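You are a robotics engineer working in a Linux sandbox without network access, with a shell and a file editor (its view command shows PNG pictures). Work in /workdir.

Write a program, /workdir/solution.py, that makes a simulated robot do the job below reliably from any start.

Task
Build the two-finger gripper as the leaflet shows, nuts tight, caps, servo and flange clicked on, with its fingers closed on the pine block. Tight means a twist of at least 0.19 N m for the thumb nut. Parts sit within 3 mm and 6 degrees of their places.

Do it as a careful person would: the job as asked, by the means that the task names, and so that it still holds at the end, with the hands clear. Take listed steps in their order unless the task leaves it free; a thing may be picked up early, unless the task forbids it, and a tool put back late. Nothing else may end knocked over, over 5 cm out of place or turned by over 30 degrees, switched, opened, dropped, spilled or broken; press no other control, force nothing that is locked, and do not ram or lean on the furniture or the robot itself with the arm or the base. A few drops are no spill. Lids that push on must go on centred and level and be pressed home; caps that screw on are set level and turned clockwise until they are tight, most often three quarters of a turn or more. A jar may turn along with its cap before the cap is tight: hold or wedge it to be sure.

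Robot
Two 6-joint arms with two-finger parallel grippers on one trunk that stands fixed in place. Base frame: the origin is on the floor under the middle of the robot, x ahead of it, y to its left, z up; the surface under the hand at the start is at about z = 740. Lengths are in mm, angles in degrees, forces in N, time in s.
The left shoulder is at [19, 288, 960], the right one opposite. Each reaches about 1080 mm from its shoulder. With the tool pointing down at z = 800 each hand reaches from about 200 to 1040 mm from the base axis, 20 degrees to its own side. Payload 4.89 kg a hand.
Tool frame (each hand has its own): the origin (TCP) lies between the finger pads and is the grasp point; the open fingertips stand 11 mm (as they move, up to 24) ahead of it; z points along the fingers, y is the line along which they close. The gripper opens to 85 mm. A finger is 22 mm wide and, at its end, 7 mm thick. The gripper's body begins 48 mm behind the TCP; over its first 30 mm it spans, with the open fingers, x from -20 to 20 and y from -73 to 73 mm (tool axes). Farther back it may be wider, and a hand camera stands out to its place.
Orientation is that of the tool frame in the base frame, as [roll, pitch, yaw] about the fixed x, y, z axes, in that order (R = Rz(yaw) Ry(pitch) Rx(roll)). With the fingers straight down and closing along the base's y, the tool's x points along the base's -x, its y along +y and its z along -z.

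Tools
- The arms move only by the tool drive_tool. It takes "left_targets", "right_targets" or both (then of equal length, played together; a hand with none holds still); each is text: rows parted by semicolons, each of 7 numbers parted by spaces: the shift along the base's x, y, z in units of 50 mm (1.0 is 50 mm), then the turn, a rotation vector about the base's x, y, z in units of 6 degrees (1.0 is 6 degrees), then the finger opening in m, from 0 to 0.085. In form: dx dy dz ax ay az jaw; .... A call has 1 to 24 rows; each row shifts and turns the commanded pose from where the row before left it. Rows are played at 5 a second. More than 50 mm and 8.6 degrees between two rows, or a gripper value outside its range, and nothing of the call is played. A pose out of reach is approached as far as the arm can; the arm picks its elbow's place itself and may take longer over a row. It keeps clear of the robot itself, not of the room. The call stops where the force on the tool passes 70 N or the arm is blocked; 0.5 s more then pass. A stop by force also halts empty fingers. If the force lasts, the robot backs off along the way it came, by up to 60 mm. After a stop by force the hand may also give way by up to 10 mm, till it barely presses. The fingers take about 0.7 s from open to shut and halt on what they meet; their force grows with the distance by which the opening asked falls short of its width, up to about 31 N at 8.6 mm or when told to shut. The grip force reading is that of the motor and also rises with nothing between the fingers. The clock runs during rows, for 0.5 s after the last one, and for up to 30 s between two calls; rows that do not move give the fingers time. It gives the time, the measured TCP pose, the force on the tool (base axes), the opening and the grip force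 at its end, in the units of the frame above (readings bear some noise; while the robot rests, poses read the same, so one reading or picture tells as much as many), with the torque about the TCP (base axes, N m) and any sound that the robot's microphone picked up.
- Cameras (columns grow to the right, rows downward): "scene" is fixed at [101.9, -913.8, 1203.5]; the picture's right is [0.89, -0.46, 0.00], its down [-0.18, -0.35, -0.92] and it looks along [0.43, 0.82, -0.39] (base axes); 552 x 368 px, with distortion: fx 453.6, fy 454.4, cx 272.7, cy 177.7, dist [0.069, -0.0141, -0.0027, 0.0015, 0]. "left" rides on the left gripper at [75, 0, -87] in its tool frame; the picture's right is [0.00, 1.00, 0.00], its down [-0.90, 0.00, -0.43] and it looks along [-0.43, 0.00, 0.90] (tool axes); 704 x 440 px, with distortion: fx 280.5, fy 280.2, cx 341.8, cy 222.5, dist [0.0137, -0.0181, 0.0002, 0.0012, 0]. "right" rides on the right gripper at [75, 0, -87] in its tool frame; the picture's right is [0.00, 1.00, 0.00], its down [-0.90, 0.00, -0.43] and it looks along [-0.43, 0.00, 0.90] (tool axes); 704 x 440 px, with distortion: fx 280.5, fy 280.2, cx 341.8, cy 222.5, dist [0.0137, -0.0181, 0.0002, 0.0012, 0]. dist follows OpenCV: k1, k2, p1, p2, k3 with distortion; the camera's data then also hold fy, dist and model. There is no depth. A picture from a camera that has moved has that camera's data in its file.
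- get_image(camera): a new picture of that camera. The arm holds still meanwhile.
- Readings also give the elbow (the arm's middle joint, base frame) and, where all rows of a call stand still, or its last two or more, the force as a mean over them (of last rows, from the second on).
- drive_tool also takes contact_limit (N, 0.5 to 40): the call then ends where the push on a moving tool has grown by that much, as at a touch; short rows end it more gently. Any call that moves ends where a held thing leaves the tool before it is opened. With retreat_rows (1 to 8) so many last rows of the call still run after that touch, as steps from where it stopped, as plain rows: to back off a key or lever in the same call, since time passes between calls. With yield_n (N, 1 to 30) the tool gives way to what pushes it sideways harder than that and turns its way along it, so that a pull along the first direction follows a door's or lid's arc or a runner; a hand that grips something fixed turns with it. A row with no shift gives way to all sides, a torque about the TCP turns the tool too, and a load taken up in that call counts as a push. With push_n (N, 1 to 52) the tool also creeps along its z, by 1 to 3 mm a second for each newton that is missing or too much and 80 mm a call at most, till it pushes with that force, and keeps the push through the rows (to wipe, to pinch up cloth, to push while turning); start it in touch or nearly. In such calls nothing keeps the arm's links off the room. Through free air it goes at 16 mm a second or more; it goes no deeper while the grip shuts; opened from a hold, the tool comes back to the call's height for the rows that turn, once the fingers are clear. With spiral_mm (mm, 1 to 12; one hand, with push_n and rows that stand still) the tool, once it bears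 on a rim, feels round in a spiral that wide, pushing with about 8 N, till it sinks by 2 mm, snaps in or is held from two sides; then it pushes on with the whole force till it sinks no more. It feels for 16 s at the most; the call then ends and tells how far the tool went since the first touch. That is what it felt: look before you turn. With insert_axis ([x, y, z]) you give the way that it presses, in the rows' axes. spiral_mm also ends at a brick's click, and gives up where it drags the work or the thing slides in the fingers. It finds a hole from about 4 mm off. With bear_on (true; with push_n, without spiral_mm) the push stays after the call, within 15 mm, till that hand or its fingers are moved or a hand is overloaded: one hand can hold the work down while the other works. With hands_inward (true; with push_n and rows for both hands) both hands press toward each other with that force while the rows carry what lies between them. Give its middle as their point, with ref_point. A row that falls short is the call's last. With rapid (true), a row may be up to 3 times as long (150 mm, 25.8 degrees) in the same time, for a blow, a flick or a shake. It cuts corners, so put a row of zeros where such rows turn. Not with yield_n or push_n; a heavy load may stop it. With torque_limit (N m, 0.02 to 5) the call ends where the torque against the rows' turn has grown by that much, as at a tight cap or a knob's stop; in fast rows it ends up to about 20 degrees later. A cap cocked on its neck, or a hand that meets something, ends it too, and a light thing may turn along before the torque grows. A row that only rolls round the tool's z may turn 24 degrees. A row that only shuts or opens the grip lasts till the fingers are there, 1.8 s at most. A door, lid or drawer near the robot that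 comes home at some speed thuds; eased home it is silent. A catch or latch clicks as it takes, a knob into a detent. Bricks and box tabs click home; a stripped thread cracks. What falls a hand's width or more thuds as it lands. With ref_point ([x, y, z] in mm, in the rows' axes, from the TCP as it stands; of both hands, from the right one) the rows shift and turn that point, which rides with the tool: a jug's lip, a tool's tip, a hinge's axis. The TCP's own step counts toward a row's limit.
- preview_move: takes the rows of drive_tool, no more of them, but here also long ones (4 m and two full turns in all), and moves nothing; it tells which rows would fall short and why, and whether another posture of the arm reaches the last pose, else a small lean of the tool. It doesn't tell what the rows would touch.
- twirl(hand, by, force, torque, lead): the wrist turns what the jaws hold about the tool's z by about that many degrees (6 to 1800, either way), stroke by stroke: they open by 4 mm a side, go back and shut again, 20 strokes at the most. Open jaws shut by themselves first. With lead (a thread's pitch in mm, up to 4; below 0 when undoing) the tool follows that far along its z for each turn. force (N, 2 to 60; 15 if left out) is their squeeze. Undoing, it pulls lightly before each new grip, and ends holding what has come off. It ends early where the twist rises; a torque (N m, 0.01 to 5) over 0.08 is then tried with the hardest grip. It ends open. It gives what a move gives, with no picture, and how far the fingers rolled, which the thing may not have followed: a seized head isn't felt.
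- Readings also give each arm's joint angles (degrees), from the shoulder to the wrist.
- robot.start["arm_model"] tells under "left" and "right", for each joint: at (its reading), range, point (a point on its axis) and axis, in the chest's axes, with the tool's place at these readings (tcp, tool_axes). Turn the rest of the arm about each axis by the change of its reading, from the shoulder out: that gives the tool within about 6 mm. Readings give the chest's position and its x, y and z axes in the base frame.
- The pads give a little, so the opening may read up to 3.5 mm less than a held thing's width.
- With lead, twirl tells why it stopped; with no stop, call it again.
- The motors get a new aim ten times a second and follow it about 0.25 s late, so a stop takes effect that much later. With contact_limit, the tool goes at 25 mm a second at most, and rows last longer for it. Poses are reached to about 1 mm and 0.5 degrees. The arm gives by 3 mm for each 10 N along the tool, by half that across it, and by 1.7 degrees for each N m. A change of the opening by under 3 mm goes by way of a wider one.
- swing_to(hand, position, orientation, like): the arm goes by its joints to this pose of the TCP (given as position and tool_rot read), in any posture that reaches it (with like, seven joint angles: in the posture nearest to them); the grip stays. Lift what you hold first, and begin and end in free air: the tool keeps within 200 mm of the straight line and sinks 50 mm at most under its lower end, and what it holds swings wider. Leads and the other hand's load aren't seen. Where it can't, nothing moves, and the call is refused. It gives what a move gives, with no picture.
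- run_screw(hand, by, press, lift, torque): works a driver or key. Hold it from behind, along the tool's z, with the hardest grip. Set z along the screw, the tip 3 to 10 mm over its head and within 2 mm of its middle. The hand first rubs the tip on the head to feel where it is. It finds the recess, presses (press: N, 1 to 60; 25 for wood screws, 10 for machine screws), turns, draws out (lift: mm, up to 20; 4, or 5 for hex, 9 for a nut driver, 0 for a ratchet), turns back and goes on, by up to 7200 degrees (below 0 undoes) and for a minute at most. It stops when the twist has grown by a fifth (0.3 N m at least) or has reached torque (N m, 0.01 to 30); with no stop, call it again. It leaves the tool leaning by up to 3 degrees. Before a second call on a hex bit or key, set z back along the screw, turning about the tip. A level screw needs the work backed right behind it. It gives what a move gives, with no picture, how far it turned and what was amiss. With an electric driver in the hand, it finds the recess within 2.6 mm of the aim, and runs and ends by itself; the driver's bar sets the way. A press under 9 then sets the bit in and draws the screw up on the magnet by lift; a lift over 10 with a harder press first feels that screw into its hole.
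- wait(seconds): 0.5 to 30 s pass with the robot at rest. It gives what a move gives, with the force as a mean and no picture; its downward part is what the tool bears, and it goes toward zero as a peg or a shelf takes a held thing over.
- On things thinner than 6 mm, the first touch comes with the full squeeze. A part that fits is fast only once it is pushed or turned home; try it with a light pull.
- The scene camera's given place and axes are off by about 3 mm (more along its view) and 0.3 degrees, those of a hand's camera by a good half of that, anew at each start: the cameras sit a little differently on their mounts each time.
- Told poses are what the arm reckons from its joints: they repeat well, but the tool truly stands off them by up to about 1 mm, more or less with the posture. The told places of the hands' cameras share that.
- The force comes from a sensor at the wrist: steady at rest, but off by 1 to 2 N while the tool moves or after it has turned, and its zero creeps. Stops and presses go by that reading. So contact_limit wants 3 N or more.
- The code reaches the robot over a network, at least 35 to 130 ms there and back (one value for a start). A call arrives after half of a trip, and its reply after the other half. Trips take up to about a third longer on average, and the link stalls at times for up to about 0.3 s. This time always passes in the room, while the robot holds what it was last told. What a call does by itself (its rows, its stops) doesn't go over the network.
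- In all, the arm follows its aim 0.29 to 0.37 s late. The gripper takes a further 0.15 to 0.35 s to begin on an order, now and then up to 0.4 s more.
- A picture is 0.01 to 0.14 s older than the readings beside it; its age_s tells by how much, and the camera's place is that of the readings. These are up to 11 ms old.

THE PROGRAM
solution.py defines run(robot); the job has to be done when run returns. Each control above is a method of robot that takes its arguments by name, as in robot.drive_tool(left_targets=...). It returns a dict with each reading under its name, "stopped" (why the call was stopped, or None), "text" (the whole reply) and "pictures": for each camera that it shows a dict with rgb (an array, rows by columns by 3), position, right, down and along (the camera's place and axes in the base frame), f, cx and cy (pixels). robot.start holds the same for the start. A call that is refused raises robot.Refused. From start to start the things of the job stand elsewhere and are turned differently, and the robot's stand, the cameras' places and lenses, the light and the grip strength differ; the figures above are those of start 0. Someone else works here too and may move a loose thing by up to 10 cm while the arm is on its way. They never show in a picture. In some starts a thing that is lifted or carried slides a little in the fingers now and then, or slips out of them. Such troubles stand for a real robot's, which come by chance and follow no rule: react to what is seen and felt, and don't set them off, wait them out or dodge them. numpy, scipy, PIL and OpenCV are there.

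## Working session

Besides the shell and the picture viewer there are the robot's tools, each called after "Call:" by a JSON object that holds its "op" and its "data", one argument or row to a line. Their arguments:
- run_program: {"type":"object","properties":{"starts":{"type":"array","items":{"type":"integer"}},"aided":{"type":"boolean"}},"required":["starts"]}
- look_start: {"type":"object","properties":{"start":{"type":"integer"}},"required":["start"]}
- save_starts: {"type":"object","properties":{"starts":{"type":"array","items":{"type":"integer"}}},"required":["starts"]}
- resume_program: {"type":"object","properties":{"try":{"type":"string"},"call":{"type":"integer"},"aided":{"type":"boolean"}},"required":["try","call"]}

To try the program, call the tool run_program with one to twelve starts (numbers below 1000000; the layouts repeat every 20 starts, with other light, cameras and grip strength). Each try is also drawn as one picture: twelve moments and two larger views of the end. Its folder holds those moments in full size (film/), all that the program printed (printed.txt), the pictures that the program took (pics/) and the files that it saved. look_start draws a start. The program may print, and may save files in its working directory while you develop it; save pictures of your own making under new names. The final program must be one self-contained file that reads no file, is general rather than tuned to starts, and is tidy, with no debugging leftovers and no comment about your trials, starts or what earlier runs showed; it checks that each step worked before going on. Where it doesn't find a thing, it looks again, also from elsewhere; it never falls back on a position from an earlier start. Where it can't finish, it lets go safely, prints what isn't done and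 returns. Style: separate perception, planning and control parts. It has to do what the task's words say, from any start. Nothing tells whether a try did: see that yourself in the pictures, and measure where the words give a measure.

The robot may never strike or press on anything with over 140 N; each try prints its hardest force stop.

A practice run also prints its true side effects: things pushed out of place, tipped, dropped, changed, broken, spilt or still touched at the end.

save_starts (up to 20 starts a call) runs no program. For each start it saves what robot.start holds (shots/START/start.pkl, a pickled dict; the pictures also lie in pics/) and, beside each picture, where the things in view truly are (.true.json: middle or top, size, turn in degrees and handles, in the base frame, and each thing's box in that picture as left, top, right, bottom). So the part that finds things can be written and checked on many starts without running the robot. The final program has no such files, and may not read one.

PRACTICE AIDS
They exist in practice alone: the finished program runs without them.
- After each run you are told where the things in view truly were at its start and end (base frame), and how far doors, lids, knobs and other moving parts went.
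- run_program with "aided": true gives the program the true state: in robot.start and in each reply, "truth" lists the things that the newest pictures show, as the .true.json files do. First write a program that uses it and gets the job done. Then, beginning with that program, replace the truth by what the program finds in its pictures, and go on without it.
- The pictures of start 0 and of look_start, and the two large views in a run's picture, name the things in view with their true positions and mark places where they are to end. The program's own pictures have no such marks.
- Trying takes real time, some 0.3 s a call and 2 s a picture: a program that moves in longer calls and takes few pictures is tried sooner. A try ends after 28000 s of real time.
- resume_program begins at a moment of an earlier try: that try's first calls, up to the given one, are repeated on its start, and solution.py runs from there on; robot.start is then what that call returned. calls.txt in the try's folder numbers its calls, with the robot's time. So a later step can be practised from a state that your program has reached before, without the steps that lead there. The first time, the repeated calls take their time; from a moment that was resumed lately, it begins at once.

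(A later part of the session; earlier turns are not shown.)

```bash
cd /workdir && cat src/k_build.py
```

```text
# ======================================================================================
# Control: the job
# ======================================================================================

class Builder(Handler):
    TRIES = 14
    SEATED, ENGAGED = 1.5, 4.5
    NUT_LEAD, NUT_TORQUE = 1.25, 0.3

    # ---------------------------------------------------------------- mounting a part

    def line_up(self, step, spin):
        """Looks at the held part and the bed; gives the hand's pose that seats the part."""
        arm, scene, load = self.arm, self.scene, self.arm.load
        view = arm.look()
        held, support = follow_held(view, load.kind, load.held)
        if support < 0.33 or tilt_of(held) > 9:
            raise load.shifted()
        load.held = held
        in_hand = [(load.kind.model, view.hand @ held)]
        bed = fit_bed(view, scene, in_hand)[0]
        for name in step.rests_on:
            scene.mounted[name].pose = fit_mounted(view, scene, bed, name, in_hand)[0]
        return bed @ step.seat(scene.mounted) @ pose(yaw=spin) @ inverse(held)

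    def insert(self, step, goal):
        """Lowers the held part onto its seat, or a nut onto its thread; tells whether it got there."""
        arm, snaps = self.arm, self.link.snaps

        def gap():
            return arm.pose[2, 3] - goal[2, 3]

        def home(within):
            return self.link.snaps > snaps if step.finish == "click" else gap() < within

        above = raised(goal, step.lead_in + 3)
        arm.go(above)
        arm.settle(above, UP, carry(arm.load.held, step.kind.model.bores), 0.45)
        arm.lower(gap() + 4, 7, 2)
        for force in {"drop": (15,), "click": (15, 28), "screw": ()}[step.finish]:
            if not home(self.SEATED):
                arm.lower(max(gap(), 0) + 0.4 * force, force, 1.5)
                arm.relax()
        return home(step.lead_in + 1 if step.finish == "screw" else self.ENGAGED)

    def is_tight(self, width):
        """Tries the nut between the open jaws with the full grip."""
        arm = self.arm
        if arm.reach.wrist_turn(arm.pose) < -120:
            arm.go(arm.aim @ pose(yaw=45))
        tight = arm.grip(width) and not arm.play(straight(arm.aim, arm.aim @ pose(yaw=-20), 1, 1),
                                                 torque_limit=self.NUT_TORQUE)
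        arm.set_jaw(width + RELEASE)
        return tight

    def screw_down(self, step):
        """Turns the nut till it is tight; tells whether it ran down the thread first, else undoes it."""
        arm, width = self.arm, self.arm.load.width
        arm.relax()
        start, tight = arm.pose[2, 3], False
        for _ in range(6):
            if arm.twirl(1800, self.NUT_TORQUE, self.NUT_LEAD):
                tight = self.is_tight(width)
            if tight:
                break
            if start - arm.pose[2, 3] > step.lead_in:
                arm.lift(start - arm.pose[2, 3] - step.lead_in + 2)
        cocked = tight and start - arm.pose[2, 3] < step.lead_in / 2
        if cocked:
            arm.twirl(-1800, 2 * self.NUT_TORQUE, -self.NUT_LEAD)
            arm.set_jaw(width + RELEASE)
        self.draw_back()
        return tight and not cocked

    def mount(self, step):
        arm, scene, load, snaps = self.arm, self.scene, self.arm.load, self.link.snaps
        seat = scene.bed @ step.seat(scene.mounted)
        spin = best_spin(arm.reach, step, seat, load.held, load.width, nearby(scene.obstacles(), seat[:2, 3], 260))[1]
        goal = seat @ pose(yaw=spin) @ inverse(load.held)
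        self.travel(raised(goal, step.lead_in + 20))
        for _ in range(2):
            arm.go(raised(goal, step.lead_in + 8), 5, contact_limit=12)
            goal = self.line_up(step, spin)
            if self.insert(step, goal):
                break
        else:
            arm.go(raised(goal, step.lead_in + 20), 5, contact_limit=20)
            raise Trouble(f"the {step.name} doesn't go home")
        part = Thing(step.kind, step.seat(scene.mounted) @ pose(yaw=spin))
        if step.finish == "screw":
            holds = self.screw_down(step)
        else:
            self.let_go()
            holds = step.finish == "drop" or self.link.snaps > snaps
        scene.mounted[step.name] = part
        view = self.look_from(raised(goal, 55))
        part.pose, support = fit_mounted(view, scene, fit_bed(view, scene)[0], step.name)
        if not holds or step.finish == "drop" and support < 0.42:
            del scene.mounted[step.name]
            raise Lost(step.kind, carry(seat, step.kind.model.middle), "doesn't sit right")

    # ---------------------------------------------------------------- putting things right

    def look_at_links(self):
        scene = self.scene
        for colour, side in SIDES:
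            if not swinging_links(scene.mounted, colour):
                continue
            over = scene.bed @ pose(50, side * 65, 110)
            _, hand, goal = min(((reach.stretch(H) + abs(reach.wrist_turn(H)) / 60, hand, H)
                                 for hand, reach in self.reaches.items() for yaw in (-135, -90, -45)
                                 for H in [over @ pose(yaw=side * yaw) @ pose(20)] if reach.allows(H)),
                                key=lambda option: option[0])
            self.use(hand)
            view = self.look_from(goal)
            bed = fit_bed(view, scene)[0]
            for links in swinging_links(scene.mounted, colour):
                mounted_at = functools.partial(swung, scene.mounted, links)
                angles = [yaw_of(scene.mounted[links[0]].pose), *range(0, side * 91, side * 5)]
                names = links + carried_by(scene.mounted, links)
                scene.mounted = mounted_at(fit_swing(view, bed, mounted_at, names, angles))

    def straighten_links(self):
        """Swings links that were knocked round back by their pins."""
        for attempt in range(8):
            self.look_at_links()
            wrong = link_out_of_line(self.scene.mounted, 0.15 * attempt)
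            if wrong is None:
                return
            side, width, path = pin_grip(self.scene, self.reaches, *wrong)
            arm = self.use(side)
            if self.grip_at(path[0], width, 4):
                if arm.play(path[1:], contact_limit=12):
                    arm.settle(path[-1], UP, [(0, 0, -20)], 0.5)
                arm.set_jaw(width + RELEASE)
                self.draw_back()
        raise Trouble("the links can't be brought into line")

    def lies_in_place(self, step):
        """Counts a part that needs no fastening as mounted if it has come to lie on its seat."""
        scene = self.scene
        for thing in scene.all_of(step.kind) if step.finish == "drop" else ():
            T = inverse(scene.bed) @ thing.pose
            if step.is_seated(T, scene.mounted):
                scene.loose.remove(thing)
                scene.mounted[step.name] = Thing(step.kind, pose(*T[:2, 3], step.seat(scene.mounted)[2, 3], yaw_of(T)))
                return True
        return False

    def do(self, step):
        """Mounts one part, and puts right whatever goes wrong on the way."""
        scene, planner = self.scene, PickPlanner(self.scene, self.reaches, step)
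        disturbed, last = False, None
        for _ in range(self.TRIES):
            try:
                self.clear_up(planner)
                done = step.name in scene.mounted or self.lies_in_place(step)
                if disturbed and not any(map(scene.is_over_bed, scene.loose)):
                    self.straighten_links()
                    disturbed = False
                if done:
                    return
                pick = self.approach(step.kind, planner)
                self.take(pick, planner)
                if pick.direct:
                    self.mount(step)
                    return
            except DeadEnd:
                raise
            except Trouble as trouble:
                disturbed, last = True, trouble
                if isinstance(trouble, Lost):
                    self.lost.append(trouble)
        raise DeadEnd(last or f"the {step.name} can't be taken so that it can be mounted")

    # ---------------------------------------------------------------- closing the fingers

    def push(self, points, side, yaw):
        """Takes the side of the shut jaws through points of the bed's frame, from outside inward."""
        arm, scene = self.arm, self.scene
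        arm.jaw = 0.0
        path = [scene.bed @ pose(x, y + side * FINGER_SIZES[0][0], z + tip_reach(0), yaw) for x, y, z in points]
        back = backed_off(path[0], hand_boxes(0, 0), scene.obstacles())
        self.travel(back)
        if arm.go(path[0], 5, contact_limit=5):
            arm.play(path[1:], contact_limit=8)
            arm.go(path[0], 5)
        arm.go(back, 20)

    def inspect_finger(self, colour, side, yaw):
        """Looks down along the block's side; gives the link's angle and the pad's gap."""
        scene = self.scene
        view = self.look_from(scene.bed @ pose(115, side * 36, 125, yaw) @ pose(75))
        bed = fit_bed(view, scene)[0]
        for name, changes in ((f"{colour} gear link", [pose(yaw=side * turn) for turn in range(-4, 17, 4)]),
                              ("pine block", [pose()]),
                              (f"{colour} pad", [pose(y=y) for y in range(-8, 9, 2)])):
            scene.mounted[name].pose = fit_mounted(view, scene, bed, name, (), changes)[0]
        return side * yaw_of(scene.mounted[f"{colour} gear link"].pose), pad_gap(scene.mounted, colour)

    def close_fingers(self):
        """Swings the links shut by their caps, then lays both pads against the block."""
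        scene = self.scene
        _, hand, yaw = min((reach.stretch(H) + abs(reach.wrist_turn(H)) / 30, hand, yaw)
                           for hand, reach in self.reaches.items() for yaw in (90, -90)
                           for H in [scene.bed @ pose(100, 0, 60, yaw)])
        self.use(hand)
        for colour, side in SIDES:
            self.push(cap_push(scene.mounted, colour, side), side, yaw)
            for other, sense in SIDES:
                scene.mounted = swung(scene.mounted, *swinging_links(scene.mounted, other), sense * (SHUT_ANGLE + 1))
        seen_shut = 0
        for turn, (colour, side) in enumerate(SIDES * 6):
            angle, gap = self.inspect_finger(colour, side, yaw)
            seen_shut += 1
            if angle > SHUT_ANGLE + 2 + 0.2 * turn:
                seen_shut = 0
                self.push(cap_push(scene.mounted, colour, side), side, yaw)
            elif gap > 0.6 + 0.1 * turn:
                seen_shut = 0
                self.push(pad_push(scene.mounted, colour, side), side, yaw)
            if seen_shut == 2:
                return
        raise Trouble("the fingers aren't closed on the block")

    # ---------------------------------------------------------------- the whole

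    def build(self, steps):
        for step in steps:
            self.do(step)

    def withdraw(self):
        """Leaves what the hand still holds on the table and takes both hands clear."""
        if self.arm.load:
            step = next(step for step in leaflet_steps() if step.kind is self.arm.load.kind)
            self.put_down(PickPlanner(self.scene, self.reaches, step))
        for arm in self.arms.values():
            self.park(arm)


def twice(action):
    try:
        action()
    except Trouble:
        action()


def run(robot):
    builder = Builder(robot)
    try:
        twice(builder.prepare)
        builder.build(leaflet_steps())
        twice(builder.close_fingers)
    except Trouble as trouble:
        mounted = builder.scene.mounted if builder.scene else {}
        left = [f"mounting the {step.name}" for step in leaflet_steps() if step.name not in mounted]
        print(f"Stopped: {trouble}. Not done: {', '.join(left + ['closing the fingers'])}.")
    try:
        if builder.scene:
            twice(builder.withdraw)
    except Trouble as trouble:
        print(f"The hands aren't clear: {trouble}.")
```

```bash
cd /workdir && cat src/h_arm.py src/i_work.py
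```

```text
# ======================================================================================
# Control: one arm
# ======================================================================================

class Trouble(Exception):
    """Something didn't work as planned."""


class DeadEnd(Trouble):
    """A trouble that another try wouldn't mend."""


class Lost(Trouble):
    """It is no longer known how a part lies; site is a point near which it should be."""

    def __init__(self, kind, site, what):
        super().__init__(f"the {kind.name} {what}")
        self.kind, self.site = kind, np.array(site[:3], float)


class Link:
    """The robot, its newest readings, and the count of parts that it has heard snap on."""

    def __init__(self, robot):
        self.robot, self.readings, self.snaps = robot, robot.start, 0

    def call(self, name, **arguments):
        try:
            reply = getattr(self.robot, name)(**arguments)
        except self.robot.Refused as refusal:
            raise Trouble(f"{name} was refused: {refusal}") from refusal
        if "left_position" in reply:
            self.readings = reply
        heard = str(reply.get("heard"))
        self.snaps += heard.count("snap") + heard.count("click") - heard.count("pop")
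        return reply


class Load:
    """A part in the jaws; held is its pose in the hand's frame, sag how much lower it may hang."""

    def __init__(self, kind, width, held):
        self.kind, self.width, self.held, self.sag = kind, width, held, 0.0

    def shifted(self):
        self.sag = 25.0
        return Trouble(f"the {self.kind.name} has shifted in the jaws")


def camera_axes(picture):
    u, _, vt = np.linalg.svd(np.column_stack([picture["right"], picture["down"], picture["along"]]))
    return u @ vt


def straight(start, goal, step, turn_step=8.0):
    """Poses in even steps from just after the start to the goal."""
    shift, turn = goal[:3, 3] - start[:3, 3], turn_of(goal @ inverse(start))
    count = max(1, math.ceil(max(np.linalg.norm(shift) / step, np.linalg.norm(turn) / turn_step)))
    poses = [twist(turn=turn * k / count) @ start for k in range(1, count + 1)]
    for k, T in enumerate(poses, 1):
        T[:3, 3] = start[:3, 3] + shift * k / count
    return poses


class Arm:
    """Moves one hand. aim is the commanded pose; offset takes the arm's readings to the scene's frame."""

    def __init__(self, link, side):
        self.link, self.side = link, side
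        start = link.readings
        self.reach = Reach(np.add(start["chest position"], start["arm_model"][side]["point"][0]))
        self.offset = np.zeros(3)
        self.aim, self.jaw = self.pose, min(self.opening, WIDE_OPEN)
        picture = start["pictures"][side]
        self.mount = twist(camera_axes(picture).T @ (picture["position"] - self.pose[:3, 3]))
        self.tint = self.load = None

    @property
    def pose(self):
        T = twist(self.link.readings[self.side + "_position"] + self.offset)
        T[:3, :3] = Rotation.from_euler("xyz", self.link.readings[self.side + "_tool_rot"], degrees=True).as_matrix()
        return T @ TOOL_TO_HAND

    @property
    def opening(self):
        return float(self.link.readings[self.side + "_opening"])

    @property
    def boxes(self):
        """Boxes that hold the hand, with its load, while the jaws go to the opening asked."""
        if self.load:
            return with_load(hand_boxes(self.opening, self.opening), self.load.kind, self.load.held, self.load.sag)
        return hand_boxes(min(self.jaw, self.opening), min(max(self.jaw, self.opening), WIDE_OPEN))

    def look(self):
        picture = self.link.call("get_image", camera=self.side)["pictures"][self.side]
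        wrist = twist(self.pose[:3, 3])
        wrist[:3, :3] = camera_axes(picture)
        view = View(picture, wrist @ self.mount, self.pose, self.opening)
        if self.tint is not None:
            view.sort_paints(self.tint)
        return view

    def play(self, poses, **options):
        """Plays one row for each pose; tells whether the hand got to the last one."""
        for first in range(0, len(poses), 24):
            chain = [self.aim] + poses[first:first + 24]
            rows = [[*(b[:3, 3] - a[:3, 3]) / 50, *turn_of(b @ inverse(a)) / 6, self.jaw / 1000]
                    for a, b in zip(chain, chain[1:])]
            text = "; ".join(" ".join(f"{value:.5f}" for value in row) for row in rows)
            stopped = self.link.call("drive_tool", **{self.side + "_targets": text}, **options)["stopped"]
            self.aim = chain[-1]
            if stopped and "contact_limit" in options:
                self.aim = self._got_to(chain)
            elif stopped or "push_n" in options or not (options or self.is_at(self.aim, 4)):
                self.aim = self.pose
            self._check_load(poses[:first + 24])
            if self.aim is not chain[-1]:
                return False
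        return True

    def is_at(self, goal, distance):
        return (np.linalg.norm(goal[:3, 3] - self.pose[:3, 3]) < distance
                and np.linalg.norm(turn_of(goal @ inverse(self.pose))) < 0.6 * distance)

    def _got_to(self, chain):
        """The commanded pose after a touch: on the rows' line, as far along as the hand got."""
        line = [T for a, b in zip(chain, chain[1:]) for T in straight(a, b, 0.2, 0.2)]
        here = self.pose[:3, 3]
        nearest = min([chain[0]] + line, key=lambda T: np.linalg.norm(T[:3, 3] - here))
        return nearest if np.linalg.norm(nearest[:3, 3] - here) < 3 else self.pose

    def _check_load(self, poses):
        """Checks the opening against the load's width; a part is missed a few rows after it has left the jaws."""
        load = self.load
        if load and self.opening < self.jaw + 2:
            self.load = None
            row = int(np.argmin([np.linalg.norm(T[:3, 3] - self.pose[:3, 3]) for T in poses]))
            raise Lost(load.kind, carry(poses[max(0, row - 3)] @ load.held, load.kind.model.middle), "has slipped")
        if load and not load.sag and not self._spans(load.width):
            raise load.shifted()

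    def _spans(self, width):
        return max(width - 4.5, 3) < self.opening < width + 2

    def go(self, goal, step=45.0, **options):
        return self.play(straight(self.aim, goal, step), **options)

    def follow(self, path, goal, step):
        """Goes up to a path, along it and down to the goal."""
        across = [path[0]]
        for T, after in zip(path[1:], path[2:]):
            if len(straight(across[-1], after, step + 3, 8.4)) > 1:
                across += straight(across[-1], T, step + 3, 8.4)
        across += straight(across[-1], path[-1], step + 3, 8.4)
        rise = straight(self.aim, path[0], step) if path[0][2, 3] > self.aim[2, 3] + 3 else []
        return self.play(rise + across + path[-1:] + straight(path[-1], goal, step))

    def feel(self, shift, limit=5.0, step=5.0):
        """Shifts the hand; tells whether it got there without a push of more than the limit."""
        return self.go(twist(shift) @ self.aim, step, contact_limit=limit)

    def lower(self, distance, limit=5.0, step=5.0):
        return self.feel((0, 0, -distance), limit, step)

    def lift(self, distance, step=20.0):
        return self.go(raised(self.aim, distance), step)

    def settle(self, goal, axis, keys, tolerance):
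        """Corrects the commanded pose till these points of the hand's frame are on the goal, seen along an axis."""
        for attempt in range(7):
            misses = carry(goal, keys) - carry(self.pose, keys)
            turn = turn_of(goal @ inverse(self.pose))
            miss = max(np.linalg.norm(np.cross(misses, axis), axis=1).max(), 0.6 * np.linalg.norm(turn))
            if miss < tolerance * (1 + 0.12 * attempt):
                break
            gain, shift = 0.6 if attempt else 0.8, goal[:3, 3] - self.pose[:3, 3]
            aim = twist(turn=gain * turn) @ self.aim
            aim[:3, 3] = self.aim[:3, 3] + gain * (shift - (shift @ axis) * axis)
            self.go(aim)

    def relax(self):
        """Takes the push off whatever the hand bears on."""
        lag = self.pose[:3, 3] - self.aim[:3, 3]
        if np.linalg.norm(lag) > 1.3:
            self.go(twist(lag) @ self.aim, 3)

    def set_jaw(self, opening):
        self.load, self.jaw = None, min(max(opening, 0.0), WIDE_OPEN)
        self.play([self.aim])

    def grip(self, width):
        """Shuts the jaws with their full force; tells whether they hold something that wide."""
        self.jaw = max(0.0, width - 12)
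        self.play([self.aim] * 3)
        return self._spans(width)

    def twirl(self, by, torque, lead):
        """Turns what stands between the jaws, stroke by stroke; tells whether the twist rose to the torque."""
        self.load = None
        stopped = self.link.call("twirl", hand=self.side, by=by, force=15, torque=torque, lead=lead)["stopped"]
        self.aim, self.jaw = self.pose, min(self.opening, WIDE_OPEN)
        return bool(stopped)
# ======================================================================================
# Control: both arms at the table
# ======================================================================================

class Workplace:
    """Both arms and what they know of the table; arm is the one at work."""

    TABLE_GUESS, SURVEY_HEIGHT = 740.0, 320.0
    SURVEY_SPOTS = ((675, 170), (410, 170), (410, 520), (675, 520))

    def __init__(self, robot):
        self.link = Link(robot)
        self.arms = {side: Arm(self.link, side) for side in ("left", "right")}
        self.arm = self.arms["right"]
        self.scene = None

    @property
    def reaches(self):
        return {side: arm.reach for side, arm in self.arms.items()}

    def travel(self, goal, stay_clear=False, arm=None):
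        """Takes a hand over all things to the goal; with stay_clear it stops short where they are near."""
        arm = arm or self.arm
        step, cruise = (24, 12) if arm.load else (45, 110)
        if stay_clear:
            clear = max(clear_height(goal, arm.boxes, self.scene.obstacles(), 10), arm.reach.lowest(goal))
            goal = raised(goal, max(0.0, clear - goal[2, 3]))
        for _ in range(2):
            if arm.follow(way(self.scene, arm.reach, arm.aim, goal, arm.boxes, cruise), goal, step):
                return
        raise Trouble(f"the {arm.side} hand didn't get where it was sent")

    def park(self, arm):
        spot = arm.reach.base + (400, arm.reach.side * 200)
        goal = pose(*spot, self.scene.level + 300, arm.reach.heading(spot))
        if np.linalg.norm(goal[:3, 3] - arm.aim[:3, 3]) > 20:
            self.travel(goal, arm=arm)

    def use(self, side):
        for arm in self.arms.values():
            if arm.side != side:
                self.park(arm)
        self.arm = self.arms[side]
        return self.arm

    def look_from(self, goal):
        self.arm.jaw = WIDE_OPEN
        self.travel(goal, stay_clear=True)
        return self.arm.look()

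    def look_down(self, x, y, height, yaw=0.0):
        """A picture from over a point, by the hand that gets there."""
        goal = pose(x, y, self.scene.level + height, yaw)
        if not (self.arm.reach.allows(goal) and y * self.arm.reach.side > -150):
            self.use("left" if y > 0 else "right")
        return self.look_from(goal)

    def look_round(self, point):
        """Pictures of a point from above and from three sides, set right by the bed where they show it."""
        point = np.append(point[:2], self.scene.level + 120)
        views = [self.look_down(min(max(point[0] + 10, 380), 780), point[1], 200)]
        if self.arm.reach.stretch(pose(*point)) > 4 or self.arm.reach.radius(pose(*point)) < Reach.NEAREST:
            self.use(min(self.arms, key=lambda side: self.arms[side].reach.stretch(pose(*point))))
        reach = self.arm.reach
        turns = sorted((-120, 0, 120), reverse=reach.wrist_turn(self.arm.aim) > 0)
        views += [self.look_from(pose(*point, reach.heading(point) + turn) @ pose(-15)) for turn in turns]
        if np.linalg.norm(point[:2] - carry(self.scene.bed, BED.middle)[:2]) < BED.radius:
            for view in views:
                bed, support = fit_bed(view, self.scene)
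                if support > 0.4:
                    view.place = self.scene.bed @ inverse(bed) @ view.place
        return views

    def prepare(self):
        """Looks over the table, gauges each hand and its camera at the bed, and finds the parts."""
        views = {arm: self.survey(arm) for arm in self.arms.values()}
        self.scene = Scene(sum(views.values(), []), self.TABLE_GUESS)
        beds = {}
        for arm in self.arms.values():
            self.use(arm.side)
            change, beds[arm] = self.gauge(arm)
            arm.mount = arm.mount @ change
            for view in views[arm]:
                view.place = view.place @ change
        bed = beds[self.arm]
        for arm in self.arms.values():
            arm.offset = carry(bed, (20, 0, 0)) - carry(beds[arm], (20, 0, 0))
            arm.aim = twist(arm.offset) @ arm.aim
            for view in views[arm]:
                view.place, view.hand = twist(arm.offset) @ view.place, twist(arm.offset) @ view.hand
        self.scene = Scene(sum(views.values(), []), bed[2, 3])
        self.scene.bed = bed

    def survey(self, arm):
        height, views = self.TABLE_GUESS + self.SURVEY_HEIGHT, []
        arm.jaw = WIDE_OPEN
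        arm.lift(height - arm.aim[2, 3], 45)
        for x, y in self.SURVEY_SPOTS:
            arm.go(pose(x, arm.reach.side * y, height))
            views.append(arm.look())
        arm.tint = np.median([view.table_tint() for view in views], 0)
        for view in views:
            view.sort_paints(arm.tint)
        return views

    def gauge(self, arm):
        """Touches the bed's plate for its height, then looks at it from four sides."""
        scene = self.scene
        spot = scene.bed @ pose(-45, -22, PLATE + tip_reach(0))
        spot = min((spot, spot @ pose(yaw=180)), key=lambda H: abs(arm.reach.wrist_turn(H)))
        arm.jaw = 0.0
        self.travel(raised(spot, 45))
        if arm.lower(65, 4):
            raise Trouble("the bed wasn't felt where it was seen")
        arm.lift(3)
        arm.lower(8, 3.5, 1)
        bed = raised(scene.bed, arm.pose[2, 3] - spot[2, 3])
        arm.lift(45)
        views = []
        for turn, x in ((-125, 50), (-40, -30), (45, 60), (130, -20)):
            at = carry(bed, (x, 0, 85))
            views.append(self.look_from(pose(*at, arm.reach.heading(at) + turn)))
        change, bed, support = calibrate(views, bed, scene.standing()[2:])
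        if support < 0.4:
            raise Trouble(f"the {arm.side} camera couldn't be gauged on the bed")
        return change, bed
```

```bash
cd /workdir && cat src/j_handle.py src/f_close.py src/g_plan.py
```

```text
# ======================================================================================
# Control: finding, taking and leaving parts
# ======================================================================================

class Handler(Workplace):
    """Handles loose parts; lost lists those that have to be looked for."""

    def __init__(self, robot):
        super().__init__(robot)
        self.lost = []

    def likely_spots(self, kind, site):
        """Where to look for a part: at the site, wherever its paint shows on the table, and on the bed."""
        if site is not None:
            yield site
        side, seen = self.arm.reach.side, []
        for sign, (x, y) in itertools.product((side, -side), self.SURVEY_SPOTS):
            view = self.look_down(x, sign * y, self.SURVEY_HEIGHT - 40)
            self.scene.recheck([view])
            for spot in self.scene.strange_spots(view, kind):
                if all(np.linalg.norm(spot - other) > 70 for other in seen):
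                    seen.append(spot)
                    yield spot
        yield from carry(self.scene.bed, [(40, 0, 0), (160, 0, 0), (-80, 0, 0)])

    def hunt(self, kind, spot):
        views = self.look_round(spot)
        self.scene.recheck(views, spot)
        return Hunt(self.scene, views, kind, spot).best()

    def find(self, kind, site):
        """Finds a part, however it lies, and adds it to the scene; tells whether it could."""
        best, found = Hunt.FAIR, None
        for spot in self.likely_spots(kind, site):
            grade, thing = self.hunt(kind, spot)
            if grade > 0.7 * Hunt.FAIR and np.linalg.norm(thing.middle[:2] - spot[:2]) > 50:
                grade, thing = self.hunt(kind, thing.middle)
            if grade > best:
                best, found = grade, thing
            if best > (Hunt.FAIR + 0.05 if spot is site else Hunt.SURE):
                break
        if found:
            self.scene.add(found)
        return found is not None

    def approach(self, kind, planner):
        """Brings an open hand over a part of this kind, seen just now; one that has fallen goes first."""
        scene, site = self.scene, None
        for _ in range(5):
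            if not (scene.all_of(kind) or self.find(kind, site)):
                raise DeadEnd(f"no {kind.name} was found")
            fallen = [thing for thing in scene.all_of(kind) if not scene.stands_on_table(thing)]
            pick = planner.best(fallen or scene.all_of(kind), {side: arm.aim for side, arm in self.arms.items()})
            if pick is None:
                raise DeadEnd(f"no hand can take the {kind.name} as it lies")
            arm, site = self.use(pick.side), pick.thing.middle
            view = self.look_from(pick.hand @ pose(z=55))
            scene.recheck([view], site)
            if fallen and pick.thing not in scene.loose:
                raise Lost(kind, site, "has moved")
            scene.discover([view])
            if pick.thing in scene.loose:
                closer = planner.best([pick.thing], {arm.side: arm.aim})
                if closer is not None and closer.cost < pick.cost + 20:
                    return closer
        raise Trouble(f"the {kind.name} wasn't seen from close by")

    def grip_at(self, goal, width, gap, slack=3.0):
        """Comes along the fingers to a pose, or slack short of it; tells whether they then grip that width."""
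        arm, axis = self.arm, goal[:3, 2]
        opening = arm.jaw = min(width + 2 * gap, WIDE_OPEN)
        back = backed_off(goal, hand_boxes(width - 1, opening), self.scene.obstacles())
        self.travel(back)
        arm.settle(back, axis, [(0, 0, -20)], 0.8 if gap > 4 else 0.6)
        arm.feel(axis * ((goal - arm.pose)[:3, 3] @ axis))
        if arm.is_at(goal, slack) and arm.grip(width):
            return True
        arm.set_jaw(opening)
        arm.go(back, 20)
        return False

    def take(self, pick, planner):
        arm, scene, grasp, thing = self.arm, self.scene, pick.grasp, pick.thing
        gripped = self.grip_at(pick.hand, grasp.width, pick.gap, 3 if pick.direct else 7)
        scene.loose.remove(thing)
        if gripped:
            held = fit_held(arm.look(), thing.kind, grasp.held(arm.pose, thing.pose))[0]
            arm.load = Load(thing.kind, grasp.width, held)
            if arm.feel((0, 0, 14 if scene.stands_on_table(thing) else 30), 14, 7):
                return
            arm.lower(arm.pose[2, 3] - pick.hand[2, 3])
            self.let_go()
        planner.failed.append(pick.hand)
        raise Lost(thing.kind, thing.middle, "couldn't be taken")

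    def let_go(self):
        """Opens the jaws and draws back, tipping a part that leans the way the hand does; gives its place."""
        arm, load = self.arm, self.arm.load
        arm.relax()
        T = arm.pose @ load.held
        arm.set_jaw(max(load.width, arm.opening) + RELEASE)
        if tilt_of(T) > 20:
            arm.feel(np.append(14 * arm.aim[:2, 2], 0))
        self.draw_back(carry(T, load.kind.model.points))
        return carry(T, load.kind.model.middle)

    def draw_back(self, points=()):
        arm = self.arm
        arm.go(backed_off(arm.aim, arm.boxes, np.vstack([self.scene.obstacles(), *points])), 20)

    def put_down(self, planner):
        """Leaves the held part on a free spot of the table, as upright as the hand allows."""
        arm, load = self.arm, self.arm.load
        T = planner.resting_place(arm.side, arm.aim, load)
        if T is None:
            raise DeadEnd(f"there is no place to put the {load.kind.name}")
        self.travel(raised(T @ inverse(load.held), 14 + load.sag))
        arm.lower(load.sag + (16 if lowest_point(T, load.kind) < self.scene.level + 0.5 else 14), 4, 3)
        self.lost.append(Lost(load.kind, self.let_go(), "was put down"))

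    def clear_up(self, planner):
        """Empties the hand and finds all that is lost."""
        if self.arm.load:
            self.put_down(planner)
        elif self.lost:
            self.draw_back()
        while self.lost:
            self.arm.lift(max(0.0, self.scene.level + 130 - self.arm.aim[2, 3]), 40)
            self.find(self.lost[0].kind, self.lost[0].site)
            del self.lost[0]
# ======================================================================================
# Perception: the camera's mount, the bed and the held part from close by
# ======================================================================================

def calibrate(views, bed, beside):
    """The change of the camera's pose on its mount, and the bed's pose, that make all views agree."""
    def placed(x):
        return twist(x[:3], x[3:6]), bed @ pose(x[6], x[7], 0, x[8])

    def layout(x):
        change, T = placed(x)
        cameras = [inverse(view.place @ change) for view in views]
        return [(view, BED, camera @ T, [(model, camera @ P) for model, P in beside])
                for view, camera in zip(views, cameras)]

    x, support = fit_edges(layout, [3] * 3 + [0.4] * 3 + [6, 6, 2], (10, 7, 4, 3, 2, 1.5))
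    return placed(x) + (support,)


def fit_bed(view, scene, held=()):
    """The bed's pose as this picture has it, which takes up the arm's errors at this posture."""
    hiding = scene.standing()[2:] + list(held)
    hiding = [(model, T) for model, T in hiding if np.linalg.norm(T[:2, 3] - scene.bed[:2, 3]) < 330]
    below = pose(*view.hand[:2, 3], scene.level + PLATE)
    return fit_pose([view], BED, scene.bed, (1, 1, 0.5, 0.08, 0.08, 0.25), (5, 3, 2, 1.5), hiding, below)


def fit_mounted(view, scene, bed, name, held=(), changes=(np.eye(4),)):
    """A mounted part's pose in the bed's frame, and the share of its edges met; the fit begins at each change."""
    thing = scene.mounted[name]
    hiding = [(other.kind.model, bed @ other.pose) for other in scene.mounted.values() if other is not thing]
    swings = thing.kind in (RED_GEAR, BLUE_GEAR, LINK, PINION)
    spread = (0.1, 0.1, 0, 0, 0, 2) if swings else (1, 1, 0, 0, 0, 0.7 if thing.kind.period else 0)
    T, support = max((fit_pose([view], thing.kind.model, bed @ thing.pose @ change, spread, (6, 4, 2, 1.5),
                               hiding + [(BED, bed)] + list(held)) for change in changes), key=lambda fit: fit[1])
    return inverse(bed) @ T, support


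def fit_swing(view, bed, mounted_at, names, angles):
    """The angle at which these parts, which swing together, go best with a picture.

    mounted_at(angle) gives all mounted parts. The fit begins at each angle; the first is the likeliest.
    """
    camera = inverse(view.place) @ bed

    def layout(x):
        placed = {name: (thing.kind.model, camera @ thing.pose) for name, thing in mounted_at(x[0]).items()}
        return [(view, *placed[name], [(BED, camera)] + [item for other, item in placed.items() if other != name])
                for name in names]

    fits = [fit_edges(layout, [300], (5, 3, 1.5), [angle]) for angle in angles]
    return max(fits, key=lambda fit: fit[1] + 0.03 * (fit is fits[0]))[0][0]


def fit_held(view, kind, held, spread=(1, 0.3, 0.3, 0.2, 0.7), change=np.eye(4)):
    """A held part's pose in the hand's frame, and the share of its edges met; the fit begins at the change."""
    pinch = view.hand @ pinch_point(view.opening)
    spin = 0 if not kind.period else 3 if kind is PINION else 0.4
    T = pinch @ change @ inverse(pinch) @ view.hand @ held
    T, support = fit_pose([view], kind.model, T, (*spread, spin), about=pinch)
    return inverse(view.hand) @ T, support


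def follow_held(view, kind, held):
    """The same for a part that was seen in the jaws before, and may since have slid down or pivoted."""
    def merit(fit):
        change = inverse(pinch_point(view.opening)) @ fit[0] @ inverse(held) @ pinch_point(view.opening)
        aside, down = np.abs(change[[0, 2], 3])
        pivot = tilt_of(fit[0] @ inverse(still[0]))
        return fit[1] - 0.06 * max(0, aside - 0.4) - 0.012 * down - 0.04 * min(pivot, 3)

    still = fit_held(view, kind, held)
    changes = [twist((0, 0, -slide), (0, pivot, 0)) for slide in (0, 3, 7, 12) for pivot in (0, 4, -4, 10, -10)]
    fits = [fit_held(view, kind, held, (0.1, 0.3, 3, 0.2, 2), change) for change in changes]
    return max([still, *fits], key=merit)
# ======================================================================================
# Planning: the leaflet's steps
# ======================================================================================

SIDES = (("red", -1), ("blue", 1))


class Step:
    """One part to mount.

    seat(mounted) is its pose on the bed, which may follow the parts named in rests_on; lead_in is
    how far above its seat it can first touch; finish is "drop", "click" or "screw".
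    """

    def __init__(self, name, kind, seat, lead_in, finish="drop", rests_on=()):
        self.name, self.kind, self.seat = name, kind, seat
        self.lead_in, self.finish, self.rests_on = lead_in, finish, rests_on

    def is_seated(self, T, mounted):
        bores = self.kind.model.bores
        return tilt_of(T) < 4 and np.linalg.norm(carry(T, bores) - carry(self.seat(mounted), bores), axis=1).max() < 2.2


def pinion_seat(mounted):
    """The pinion turned so that a gap of it faces the blue gear's nearest tooth."""
    toward = math.degrees(math.atan2(PINION_PIN[1] - GEAR_PIN[1], PINION_PIN[0] - GEAR_PIN[0]))
    past = wrap(BLUE_TOOTH + yaw_of(mounted["blue gear link"].pose) - toward, GEAR_PITCH)
    return pose(*PINION_PIN, PLATE, toward + 180 + PINION_PITCH / 2 - past * PINION_PITCH / GEAR_PITCH)


def finger_seat(colour, side):
    def seat(mounted):
        a, b = (carry(mounted[f"{colour} {link} link"].pose, (LINK_LENGTH, 0, 0)) for link in ("gear", "plain"))
        yaw = math.degrees(math.atan2(b[1] - a[1], b[0] - a[0]) - math.atan2(-side * 12, 37))
        return pose(*(a + b)[:2] / 2, LINK_TOP, yaw) @ pose(-18.5, side * 6)
    return seat


def leaflet_steps():
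    def fixed(*where):
        return lambda mounted: pose(*where)

    def turned_as(name, x, y, sense=1):
        return lambda mounted: pose(x, y, PLATE, sense * yaw_of(mounted[name].pose))

    def on_finger(name, x, y):
        return lambda mounted: mounted[name].pose @ pose(x, y, FINGER_TOP - LINK_TOP)

    steps = [Step("red gear link", RED_GEAR, fixed(GEAR_PIN[0], -GEAR_PIN[1], PLATE, -OPEN_ANGLE), 10),
             Step("blue gear link", BLUE_GEAR, turned_as("red gear link", *GEAR_PIN, -1), 10,
                  rests_on=["red gear link"])]
    steps += [Step(f"{colour} plain link", LINK, turned_as(f"{colour} gear link", LINK_PIN[0], side * LINK_PIN[1]), 10)
              for colour, side in SIDES]
    steps += [Step("drive pinion", PINION, pinion_seat, 10, rests_on=["blue gear link"]),
              Step("gear cover", COVER, fixed(0, 0, SHOULDER), 16.4)]
    steps += [Step(f"{which} thumb nut", NUT, fixed(x, 0, COVER_TOP), 8.4, "screw")
              for which, x in zip(("rear", "front"), STUDS)]
    steps += [Step("flange", FLANGE, fixed(FLANGE_PINS[0], 0, PLATE), 14.3, "click"),
              Step("servo", SERVO, fixed(*PINION_PIN, COVER_TOP), 6.8, "click")]
    steps += [Step(f"{colour} finger", kind, finger_seat(colour, side), 18.5,
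                   rests_on=[f"{colour} gear link", f"{colour} plain link"])
              for (colour, side), kind in zip(SIDES, (RED_FINGER, BLUE_FINGER))]
    steps += [Step(f"{which} {colour} cap", CAP, on_finger(f"{colour} finger", x, -side * y), 8.5, "click",
                   [f"{colour} finger"])
              for colour, side in SIDES for which, x, y in (("rear", 0, 0), ("front", 37, 12))]
    steps += [Step(f"{colour} pad", PAD, on_finger(f"{colour} finger", BLADE[0], -side * BLADE[1]), 22,
                   rests_on=[f"{colour} finger"]) for colour, side in SIDES]
    return steps + [Step("pine block", BLOCK, fixed(POCKET, 0, 10), 16.7)]


def swung(mounted, links, yaw):
    """The mounted parts as they stand when these links are at a yaw."""
    moved = dict(mounted)
    for name in links:
        moved[name] = Thing(mounted[name].kind, pose(*mounted[name].pose[:3, 3], yaw))
    for step in leaflet_steps():
        if step.name in carried_by(mounted, links):
            moved[step.name] = Thing(step.kind, step.seat(moved))
    return moved


def carried_by(mounted, links):
    """The finger on these links, and its caps and pad, as far as they are mounted."""
    colour = links[0].split()[0]
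    return [name for name in mounted if colour in name.split() and "link" not in name]


def swinging_links(mounted, colour):
    """The mounted links of one side, in groups that swing as one."""
    links = [name for name in (f"{colour} gear link", f"{colour} plain link") if name in mounted]
    return [links] if f"{colour} finger" in mounted else [[name] for name in links]


def link_out_of_line(mounted, slack):
    """A link that has been knocked round, and the yaw that it should have; None if there is none."""
    for colour, side in SIDES:
        for name, *_ in swinging_links(mounted, colour):
            yaw, limit = side * OPEN_ANGLE, 4
            if "plain" in name:
                yaw, limit = yaw_of(mounted[f"{colour} gear link"].pose), 1.4
            if abs(yaw_of(mounted[name].pose) - yaw) > limit + slack:
                return name, yaw
    return None


def pad_gap(mounted, colour):
    """How far a pad stands off the block."""
    middle = (inverse(mounted["pine block"].pose) @ mounted[f"{colour} pad"].pose)[:3, 3]
    return abs(middle[1]) - BLOCK.model.high[1] - PAD.model.high[1]


def cap_push(mounted, colour, side):
    """The points, in the bed's frame, through which the rear cap's outer side is pushed to shut a finger."""
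    angles = np.linspace(side * yaw_of(mounted[f"{colour} gear link"].pose) + 9, SHUT_ANGLE - 0.5, 12)
    return [(GEAR_PIN[0] + x, side * (GEAR_PIN[1] + y + CAP.model.high[1]), FINGER_TOP + 3)
            for x, y in LINK_LENGTH * np.column_stack([np.cos(np.radians(angles)), np.sin(np.radians(angles))])]


def pad_push(mounted, colour, side):
    """The points through which a pad's outer face is pushed to lay it against the block."""
    x, y = mounted[f"{colour} pad"].pose[:2, 3]
    gap = pad_gap(mounted, colour)
    return [(x, y + side * (PAD.model.high[1] + off), FINGER_TOP + 3) for off in np.linspace(7, -gap - 0.6, 10)]
```

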